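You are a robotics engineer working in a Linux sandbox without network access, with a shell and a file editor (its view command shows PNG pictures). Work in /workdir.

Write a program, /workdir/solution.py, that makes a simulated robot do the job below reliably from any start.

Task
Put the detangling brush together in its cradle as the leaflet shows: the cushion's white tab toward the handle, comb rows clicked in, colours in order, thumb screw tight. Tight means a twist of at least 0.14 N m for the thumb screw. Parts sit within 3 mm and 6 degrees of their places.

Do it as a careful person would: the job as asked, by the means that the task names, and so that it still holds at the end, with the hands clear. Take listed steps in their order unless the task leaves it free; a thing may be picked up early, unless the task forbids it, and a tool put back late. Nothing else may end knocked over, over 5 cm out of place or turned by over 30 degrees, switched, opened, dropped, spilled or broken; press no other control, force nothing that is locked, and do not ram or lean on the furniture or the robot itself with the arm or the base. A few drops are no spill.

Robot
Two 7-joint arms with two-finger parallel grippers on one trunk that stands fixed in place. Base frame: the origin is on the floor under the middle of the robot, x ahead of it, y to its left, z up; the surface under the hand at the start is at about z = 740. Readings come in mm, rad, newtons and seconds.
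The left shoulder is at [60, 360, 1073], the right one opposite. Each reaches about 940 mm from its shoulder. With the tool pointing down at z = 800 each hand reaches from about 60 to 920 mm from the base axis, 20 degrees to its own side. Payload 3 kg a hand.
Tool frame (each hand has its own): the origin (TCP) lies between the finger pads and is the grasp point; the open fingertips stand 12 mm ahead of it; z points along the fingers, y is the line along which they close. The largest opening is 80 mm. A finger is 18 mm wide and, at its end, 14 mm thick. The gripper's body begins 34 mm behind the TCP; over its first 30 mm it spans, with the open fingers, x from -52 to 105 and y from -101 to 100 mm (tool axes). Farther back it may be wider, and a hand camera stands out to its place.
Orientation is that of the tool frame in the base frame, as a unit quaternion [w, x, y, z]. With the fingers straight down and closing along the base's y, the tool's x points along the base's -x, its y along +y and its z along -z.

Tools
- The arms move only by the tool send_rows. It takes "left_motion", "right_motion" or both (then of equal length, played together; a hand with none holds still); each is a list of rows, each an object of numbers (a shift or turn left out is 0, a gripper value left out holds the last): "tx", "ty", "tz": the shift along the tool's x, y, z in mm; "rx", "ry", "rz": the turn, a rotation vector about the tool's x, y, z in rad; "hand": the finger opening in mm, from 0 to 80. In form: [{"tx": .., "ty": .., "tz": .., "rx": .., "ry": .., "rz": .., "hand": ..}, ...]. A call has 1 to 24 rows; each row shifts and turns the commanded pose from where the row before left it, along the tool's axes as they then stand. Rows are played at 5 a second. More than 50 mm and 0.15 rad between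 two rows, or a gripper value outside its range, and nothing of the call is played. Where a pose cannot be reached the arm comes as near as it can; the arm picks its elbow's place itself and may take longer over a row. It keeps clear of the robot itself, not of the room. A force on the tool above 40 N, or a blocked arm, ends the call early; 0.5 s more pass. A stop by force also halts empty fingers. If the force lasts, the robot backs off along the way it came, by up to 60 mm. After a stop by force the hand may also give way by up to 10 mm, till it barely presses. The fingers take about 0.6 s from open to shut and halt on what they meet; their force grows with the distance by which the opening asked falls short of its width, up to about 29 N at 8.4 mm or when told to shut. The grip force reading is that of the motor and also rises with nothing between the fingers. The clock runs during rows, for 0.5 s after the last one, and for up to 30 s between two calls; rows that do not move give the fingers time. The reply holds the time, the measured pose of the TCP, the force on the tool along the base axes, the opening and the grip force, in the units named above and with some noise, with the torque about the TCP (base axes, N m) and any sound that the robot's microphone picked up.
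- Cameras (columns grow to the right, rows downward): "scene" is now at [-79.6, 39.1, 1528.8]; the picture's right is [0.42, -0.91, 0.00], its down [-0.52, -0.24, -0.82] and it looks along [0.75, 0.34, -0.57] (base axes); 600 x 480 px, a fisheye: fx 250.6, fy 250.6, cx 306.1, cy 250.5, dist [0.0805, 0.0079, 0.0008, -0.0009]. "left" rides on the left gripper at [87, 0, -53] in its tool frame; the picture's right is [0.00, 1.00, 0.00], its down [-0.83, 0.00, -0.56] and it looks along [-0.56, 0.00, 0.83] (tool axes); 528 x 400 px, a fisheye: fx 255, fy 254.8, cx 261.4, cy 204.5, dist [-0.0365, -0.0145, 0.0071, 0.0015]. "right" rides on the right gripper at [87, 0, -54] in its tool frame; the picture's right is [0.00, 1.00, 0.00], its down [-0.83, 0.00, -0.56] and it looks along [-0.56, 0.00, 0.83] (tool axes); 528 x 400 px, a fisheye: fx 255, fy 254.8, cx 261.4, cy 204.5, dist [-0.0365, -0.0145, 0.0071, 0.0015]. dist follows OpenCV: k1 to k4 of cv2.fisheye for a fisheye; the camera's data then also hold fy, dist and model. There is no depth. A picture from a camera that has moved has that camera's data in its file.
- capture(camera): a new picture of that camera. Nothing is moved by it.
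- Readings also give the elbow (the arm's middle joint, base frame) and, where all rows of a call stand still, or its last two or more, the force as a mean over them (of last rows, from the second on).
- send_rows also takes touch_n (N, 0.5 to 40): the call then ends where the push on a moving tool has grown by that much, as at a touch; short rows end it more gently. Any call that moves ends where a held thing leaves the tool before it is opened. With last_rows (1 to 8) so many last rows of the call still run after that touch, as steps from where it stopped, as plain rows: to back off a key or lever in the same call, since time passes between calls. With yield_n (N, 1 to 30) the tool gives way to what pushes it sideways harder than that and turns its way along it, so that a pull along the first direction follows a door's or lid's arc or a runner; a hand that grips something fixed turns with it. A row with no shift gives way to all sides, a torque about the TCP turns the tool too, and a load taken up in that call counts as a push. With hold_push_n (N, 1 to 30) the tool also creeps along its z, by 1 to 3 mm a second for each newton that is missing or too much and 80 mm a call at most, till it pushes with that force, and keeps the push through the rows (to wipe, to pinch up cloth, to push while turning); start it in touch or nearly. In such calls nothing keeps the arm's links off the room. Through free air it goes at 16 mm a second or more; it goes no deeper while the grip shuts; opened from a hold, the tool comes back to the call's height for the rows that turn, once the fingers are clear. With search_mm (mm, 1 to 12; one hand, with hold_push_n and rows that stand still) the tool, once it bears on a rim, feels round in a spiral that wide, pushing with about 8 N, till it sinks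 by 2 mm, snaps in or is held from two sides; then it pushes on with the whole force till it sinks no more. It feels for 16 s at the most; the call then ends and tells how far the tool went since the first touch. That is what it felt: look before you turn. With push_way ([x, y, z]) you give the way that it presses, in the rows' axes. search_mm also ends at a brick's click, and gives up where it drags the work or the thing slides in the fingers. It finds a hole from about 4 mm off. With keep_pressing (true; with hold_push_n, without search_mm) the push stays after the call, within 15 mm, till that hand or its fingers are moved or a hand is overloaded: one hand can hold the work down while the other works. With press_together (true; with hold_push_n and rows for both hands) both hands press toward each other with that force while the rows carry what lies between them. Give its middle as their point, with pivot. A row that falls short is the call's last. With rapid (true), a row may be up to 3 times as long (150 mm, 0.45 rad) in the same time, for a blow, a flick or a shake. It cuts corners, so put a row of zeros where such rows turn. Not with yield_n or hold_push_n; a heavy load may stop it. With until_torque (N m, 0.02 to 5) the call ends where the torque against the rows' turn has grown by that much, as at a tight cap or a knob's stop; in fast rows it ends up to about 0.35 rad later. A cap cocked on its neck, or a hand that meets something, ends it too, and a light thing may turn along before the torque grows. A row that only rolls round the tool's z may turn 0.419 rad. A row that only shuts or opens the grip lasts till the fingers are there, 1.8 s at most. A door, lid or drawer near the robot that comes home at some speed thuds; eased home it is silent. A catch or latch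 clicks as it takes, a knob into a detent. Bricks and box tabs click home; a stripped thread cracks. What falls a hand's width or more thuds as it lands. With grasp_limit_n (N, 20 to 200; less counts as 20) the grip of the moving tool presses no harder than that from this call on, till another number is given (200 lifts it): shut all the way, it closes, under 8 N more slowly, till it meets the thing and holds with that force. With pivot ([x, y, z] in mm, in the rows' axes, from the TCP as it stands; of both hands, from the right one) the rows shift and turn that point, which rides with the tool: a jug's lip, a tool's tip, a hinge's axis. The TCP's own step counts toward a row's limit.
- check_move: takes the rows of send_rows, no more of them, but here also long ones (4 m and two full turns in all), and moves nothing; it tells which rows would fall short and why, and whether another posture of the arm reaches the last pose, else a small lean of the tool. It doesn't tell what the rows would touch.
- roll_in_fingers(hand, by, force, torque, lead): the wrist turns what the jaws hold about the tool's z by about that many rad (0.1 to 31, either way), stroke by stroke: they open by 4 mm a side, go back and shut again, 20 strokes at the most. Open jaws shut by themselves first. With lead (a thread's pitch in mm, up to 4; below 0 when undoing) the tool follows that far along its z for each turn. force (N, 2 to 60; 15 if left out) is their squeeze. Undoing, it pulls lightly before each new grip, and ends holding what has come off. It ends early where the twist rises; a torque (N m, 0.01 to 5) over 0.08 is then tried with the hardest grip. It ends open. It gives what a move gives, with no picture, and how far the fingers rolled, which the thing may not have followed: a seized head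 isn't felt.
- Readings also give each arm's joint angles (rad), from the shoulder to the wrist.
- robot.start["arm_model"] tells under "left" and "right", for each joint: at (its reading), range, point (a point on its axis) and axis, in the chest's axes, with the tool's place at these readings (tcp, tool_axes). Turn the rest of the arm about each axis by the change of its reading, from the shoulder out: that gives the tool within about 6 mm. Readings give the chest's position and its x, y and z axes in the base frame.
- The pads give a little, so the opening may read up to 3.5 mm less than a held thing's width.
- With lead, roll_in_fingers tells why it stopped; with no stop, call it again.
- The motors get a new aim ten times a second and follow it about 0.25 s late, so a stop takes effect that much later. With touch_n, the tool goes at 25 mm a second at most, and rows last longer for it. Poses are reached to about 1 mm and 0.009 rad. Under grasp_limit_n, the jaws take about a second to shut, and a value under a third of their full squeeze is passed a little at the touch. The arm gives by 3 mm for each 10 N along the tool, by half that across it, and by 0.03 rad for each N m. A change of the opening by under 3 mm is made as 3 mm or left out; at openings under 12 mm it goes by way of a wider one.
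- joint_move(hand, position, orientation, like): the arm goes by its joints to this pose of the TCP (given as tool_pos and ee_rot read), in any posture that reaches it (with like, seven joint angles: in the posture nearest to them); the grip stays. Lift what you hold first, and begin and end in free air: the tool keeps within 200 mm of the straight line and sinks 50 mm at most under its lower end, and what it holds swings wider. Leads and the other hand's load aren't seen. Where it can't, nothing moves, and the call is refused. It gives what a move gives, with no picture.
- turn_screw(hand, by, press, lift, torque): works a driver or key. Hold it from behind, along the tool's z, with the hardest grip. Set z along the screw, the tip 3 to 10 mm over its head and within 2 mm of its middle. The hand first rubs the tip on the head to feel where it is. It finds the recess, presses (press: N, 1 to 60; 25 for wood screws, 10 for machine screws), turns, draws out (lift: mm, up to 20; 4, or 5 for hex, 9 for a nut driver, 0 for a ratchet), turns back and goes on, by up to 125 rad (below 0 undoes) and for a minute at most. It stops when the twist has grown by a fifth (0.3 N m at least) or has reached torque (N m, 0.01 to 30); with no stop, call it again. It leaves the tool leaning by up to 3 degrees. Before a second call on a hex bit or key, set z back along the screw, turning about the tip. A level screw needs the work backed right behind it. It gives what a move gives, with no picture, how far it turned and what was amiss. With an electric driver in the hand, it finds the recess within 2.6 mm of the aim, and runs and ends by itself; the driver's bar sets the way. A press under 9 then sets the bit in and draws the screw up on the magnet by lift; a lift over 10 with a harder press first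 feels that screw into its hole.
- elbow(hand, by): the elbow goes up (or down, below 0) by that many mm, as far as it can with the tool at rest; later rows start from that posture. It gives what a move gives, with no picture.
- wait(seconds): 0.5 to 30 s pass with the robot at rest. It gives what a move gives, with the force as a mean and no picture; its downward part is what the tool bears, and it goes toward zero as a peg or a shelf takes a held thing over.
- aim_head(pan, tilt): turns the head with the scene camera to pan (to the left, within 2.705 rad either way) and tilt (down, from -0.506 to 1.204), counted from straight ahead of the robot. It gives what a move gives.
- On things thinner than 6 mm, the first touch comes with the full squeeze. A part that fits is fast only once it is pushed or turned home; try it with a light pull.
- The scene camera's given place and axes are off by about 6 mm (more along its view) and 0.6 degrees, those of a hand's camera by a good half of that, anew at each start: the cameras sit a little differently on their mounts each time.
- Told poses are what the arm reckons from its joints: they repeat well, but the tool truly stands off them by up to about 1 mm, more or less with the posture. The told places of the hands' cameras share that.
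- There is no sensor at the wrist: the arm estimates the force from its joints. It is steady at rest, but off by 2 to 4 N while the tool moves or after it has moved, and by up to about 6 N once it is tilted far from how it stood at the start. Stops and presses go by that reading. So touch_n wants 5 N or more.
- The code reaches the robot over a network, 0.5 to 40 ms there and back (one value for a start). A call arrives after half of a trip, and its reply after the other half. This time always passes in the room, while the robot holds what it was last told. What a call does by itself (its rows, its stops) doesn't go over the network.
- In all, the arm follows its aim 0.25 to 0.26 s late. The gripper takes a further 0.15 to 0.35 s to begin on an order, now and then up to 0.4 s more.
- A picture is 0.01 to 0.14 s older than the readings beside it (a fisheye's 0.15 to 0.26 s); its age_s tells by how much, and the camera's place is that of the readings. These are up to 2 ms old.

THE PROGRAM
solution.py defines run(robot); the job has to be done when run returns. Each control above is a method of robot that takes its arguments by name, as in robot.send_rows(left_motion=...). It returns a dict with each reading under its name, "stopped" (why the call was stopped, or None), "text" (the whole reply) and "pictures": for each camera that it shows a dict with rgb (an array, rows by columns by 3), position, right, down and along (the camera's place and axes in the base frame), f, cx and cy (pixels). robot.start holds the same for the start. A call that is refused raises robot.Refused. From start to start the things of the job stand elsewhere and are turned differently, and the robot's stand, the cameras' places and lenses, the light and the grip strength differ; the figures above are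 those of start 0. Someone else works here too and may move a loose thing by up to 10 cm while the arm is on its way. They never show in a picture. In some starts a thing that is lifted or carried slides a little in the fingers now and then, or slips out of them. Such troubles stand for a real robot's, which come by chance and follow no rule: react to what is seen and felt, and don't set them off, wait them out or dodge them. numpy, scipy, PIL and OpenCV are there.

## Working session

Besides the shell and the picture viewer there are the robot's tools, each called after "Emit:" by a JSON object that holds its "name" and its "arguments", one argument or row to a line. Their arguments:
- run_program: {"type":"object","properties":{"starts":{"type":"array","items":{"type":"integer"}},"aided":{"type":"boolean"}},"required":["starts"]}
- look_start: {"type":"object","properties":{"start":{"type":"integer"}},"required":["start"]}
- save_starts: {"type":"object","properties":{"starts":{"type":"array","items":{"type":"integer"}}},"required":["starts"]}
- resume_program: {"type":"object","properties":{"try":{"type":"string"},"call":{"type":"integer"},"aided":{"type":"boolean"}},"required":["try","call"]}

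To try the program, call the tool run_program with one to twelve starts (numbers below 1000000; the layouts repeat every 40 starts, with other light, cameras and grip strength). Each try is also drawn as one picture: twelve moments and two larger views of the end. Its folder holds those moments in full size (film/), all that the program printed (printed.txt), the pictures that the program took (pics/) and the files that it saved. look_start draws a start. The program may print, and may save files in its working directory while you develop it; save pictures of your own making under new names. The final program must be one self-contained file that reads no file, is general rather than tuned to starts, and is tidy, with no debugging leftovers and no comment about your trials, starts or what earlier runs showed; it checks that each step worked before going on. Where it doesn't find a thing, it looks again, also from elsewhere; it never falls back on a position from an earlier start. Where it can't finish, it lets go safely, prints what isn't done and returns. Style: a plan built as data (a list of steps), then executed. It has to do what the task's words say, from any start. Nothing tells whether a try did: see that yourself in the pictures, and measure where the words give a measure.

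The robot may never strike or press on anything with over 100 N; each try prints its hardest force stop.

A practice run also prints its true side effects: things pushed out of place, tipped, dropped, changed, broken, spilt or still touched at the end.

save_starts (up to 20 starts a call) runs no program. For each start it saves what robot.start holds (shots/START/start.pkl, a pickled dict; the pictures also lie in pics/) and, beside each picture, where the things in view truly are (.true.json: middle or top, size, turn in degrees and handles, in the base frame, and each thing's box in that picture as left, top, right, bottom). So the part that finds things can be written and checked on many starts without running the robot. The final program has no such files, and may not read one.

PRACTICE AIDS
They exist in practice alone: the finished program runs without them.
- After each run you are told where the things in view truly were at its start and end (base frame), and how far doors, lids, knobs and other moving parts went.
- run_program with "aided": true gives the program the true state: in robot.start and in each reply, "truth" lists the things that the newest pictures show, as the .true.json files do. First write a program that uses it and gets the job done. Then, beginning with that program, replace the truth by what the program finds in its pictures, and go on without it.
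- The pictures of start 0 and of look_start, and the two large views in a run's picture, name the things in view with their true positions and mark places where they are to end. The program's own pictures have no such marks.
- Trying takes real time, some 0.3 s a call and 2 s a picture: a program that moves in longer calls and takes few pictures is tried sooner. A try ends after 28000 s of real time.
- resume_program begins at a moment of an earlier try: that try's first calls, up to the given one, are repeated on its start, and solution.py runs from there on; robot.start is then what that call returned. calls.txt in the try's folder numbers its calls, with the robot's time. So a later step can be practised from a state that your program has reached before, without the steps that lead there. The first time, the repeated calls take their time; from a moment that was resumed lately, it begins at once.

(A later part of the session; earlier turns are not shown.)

```bash
cd /workdir && for d in runs/00* runs/01[0-5]*; do echo "== $d: $(ls $d | tr '\n' ' ' | cut -c1-150) | calls $(wc -l < $d/calls.txt 2>/dev/null)"; head -c 250 $d/printed.txt 2>/dev/null; echo; done
```

```text
== runs/002_start1: pics  | calls 

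== runs/004_start0: calls.txt film film.png pics printed.txt solution.py  | calls 27
['Refused', 'start']
left [ 500.  330. 1050.] [500.5, 329.7, 1049.7] None [] 1.4
time_s: 1.4
left_tool_pos: [500.5, 329.7, 1049.7]
left_ee_rot: [0.0, 0.001, 1.0, -0.001]
left_contact_force: [0.2, -0.5, -1.4]
left_ft_torque: [-0.1, 0.0, 0.06]
left_ope
== runs/005_start0: calls.txt film film.png log.pkl pics printed.txt solution.py  | calls 85
right [ 520. -120.  950.] [520.5, -120.1, 949.5] rerr 0.11 [0.3, -0.2, -0.1] 40.0 None 1.7
left [ 520.  200. 1000.] [520.4, 200.1, 1000.6] rerr 0.26 [2.5, -0.7, -1.7] 80.0 None 5.1
left [ 520.   90. 1010.] [519.3, 89.8, 1009.3] rerr 0.40 [2.7, 1.2, -
== runs/006_start0: calls.txt film film.png log.pkl pics printed.txt solution.py  | calls 62
left [ 500.  420. 1050.] [500.1, 420.3, 1049.2] rerr 0.28 [-0.4, 0.0, 0.7] 80.0 None 1.7
right [615.5 -40.  814.3] [615.5, -39.2, 814.3] rerr 0.00 [0.6, 0.5, 0.7] 80.0 None 4.3
right [636. -40. 800.] [636.1, -40.3, 800.1] rerr 0.13 [-1.7, -0.4, 0.7] 
== runs/007_start0: calls.txt film film.png pics printed.txt solution.py  | calls 39
move (array([0.3, 0.6, 1. ]), array([-0.08, -0.24,  0.  ]))
   rest (array([-0.1,  0.4,  0.8]), array([-0.  , -0.16, -0.32]))
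   corr (array([ 0.4, -0.7, -0.7]), array([-0.16,  0.16,  0.32])) 7.8
   corr (array([-0.2, -0.1,  0.1]), array([-0.  , -0.1
== runs/008_start0: calls.txt film film.png pics printed.txt solution.py  | calls 56
rest [-0.2 -0.5 -0.1] [0.0, 0.0, 1.0, 0.0] [0.401, 0.597, 0.157, 1.923, -0.148, 0.632, 0.651]
rest [-0.2 -0.5 -0.1] [0.0, 0.0, 1.0, 0.0] [0.401, 0.597, 0.157, 1.923, -0.148, 0.632, 0.651]
rest [-0.2 -0.5 -0.1] [0.0, 0.0, 1.0, 0.0] [0.401, 0.597, 0.15
== runs/009_start0: calls.txt film film.png log.pkl pics printed.txt solution.py  | calls 61
mount [ 1.3100e-02 -1.2511e+00  2.1439e+00  6.0000e-04 -2.1000e-03  4.1000e-03] (array([590.74, -31.36, 739.8 ]), -90.31, array([-0.001,  0.001,  1.   ]), np.float64(0.82))
table t 27.0 [450.2, -200.1, 752.2] F [0.0, -0.4, 0.9] T [-0.14, -0.02, 0.15]
== runs/010_start0: calls.txt film film.png log.pkl pics printed.txt solution.py  | calls 133
(array([ 429.85, -169.07,  739.8 ]), -90.92, array([-0.,  0.,  1.]), np.float64(0.9))
down t 83.7 [429.6, -169.2, 762.6] F [-0.1, -0.6, -0.2] T [-0.06, -0.06, 0.11] open 49.9 0.0 []
grip t 85.2 [429.7, -169.3, 762.5] F [0.2, -0.8, 0.0] T [-0.04, -0.0
== runs/011_start0: calls.txt film film.png log.pkl pics printed.txt solution.py  | calls 154
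(array([ 695.11, -202.34,  757.27]), -0.0, array([ 0.001, -0.   ,  1.   ]), np.float64(0.29))
down t 185.0 [694.5, -201.5, 771.7] F [0.6, 0.3, 0.2] T [-0.05, 0.19, 0.0] open 39.7 0.1 []
grip t 186.5 [694.7, -201.5, 771.8] F [1.6, 1.0, 0.1] T [-0.03, 
== runs/012_start0: calls.txt film film.png pics printed.txt solution.py  | calls 170
stroke 0 t0 -0.06 yaw 105 t 264.9 [590.8, -95.7, 785.4] F [-1.6, -0.4, 0.9] T [-0.08, -0.05, 0.06] open 20.5 28.8 ['stopped in row 3 (right hand): the torque grew by the amount asked; cp is now the measured one']
   TRUE thumb screw [591.0, -95.0, 77
== runs/013_start0: calls.txt film film.png pics printed.txt solution.py  | calls 196
stroke 0 yaw 45 t 270.2 [591.4, -96.3, 787.4] F [-1.2, -0.8, 0.1] T [-0.03, 0.0, -0.11] open 32.6 0.1 ['fingers rolled: 1.571', 'strokes: 2']
   TRUE thumb screw [591.0, -96.0, 771.0] 50.0 0 [758.0, 785.0]
stroke 1 yaw 45 t 281.1 [589.9, -96.1, 787.6
== runs/014_start0: calls.txt film film.png pics printed.txt solution.py  | calls 230
by 0.8 tq 0.2 yaw 112 t 442.9 [591.4, -96.2, 785.6] F [-0.8, -0.3, -0.5] T [0.02, -0.12, -0.2] open 33.0 0.0 ['fingers rolled: 0.035', 'strokes: 2', 'stopped: the twist at the wrist rose to the torque asked for']
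   TRUE thumb screw [591.0, -96.0, 76
== runs/015_start2: calls.txt film film.png pics printed.txt solution.py  | calls 69

== runs/015_start26: calls.txt film film.png pics printed.txt solution.py  | calls 69
```

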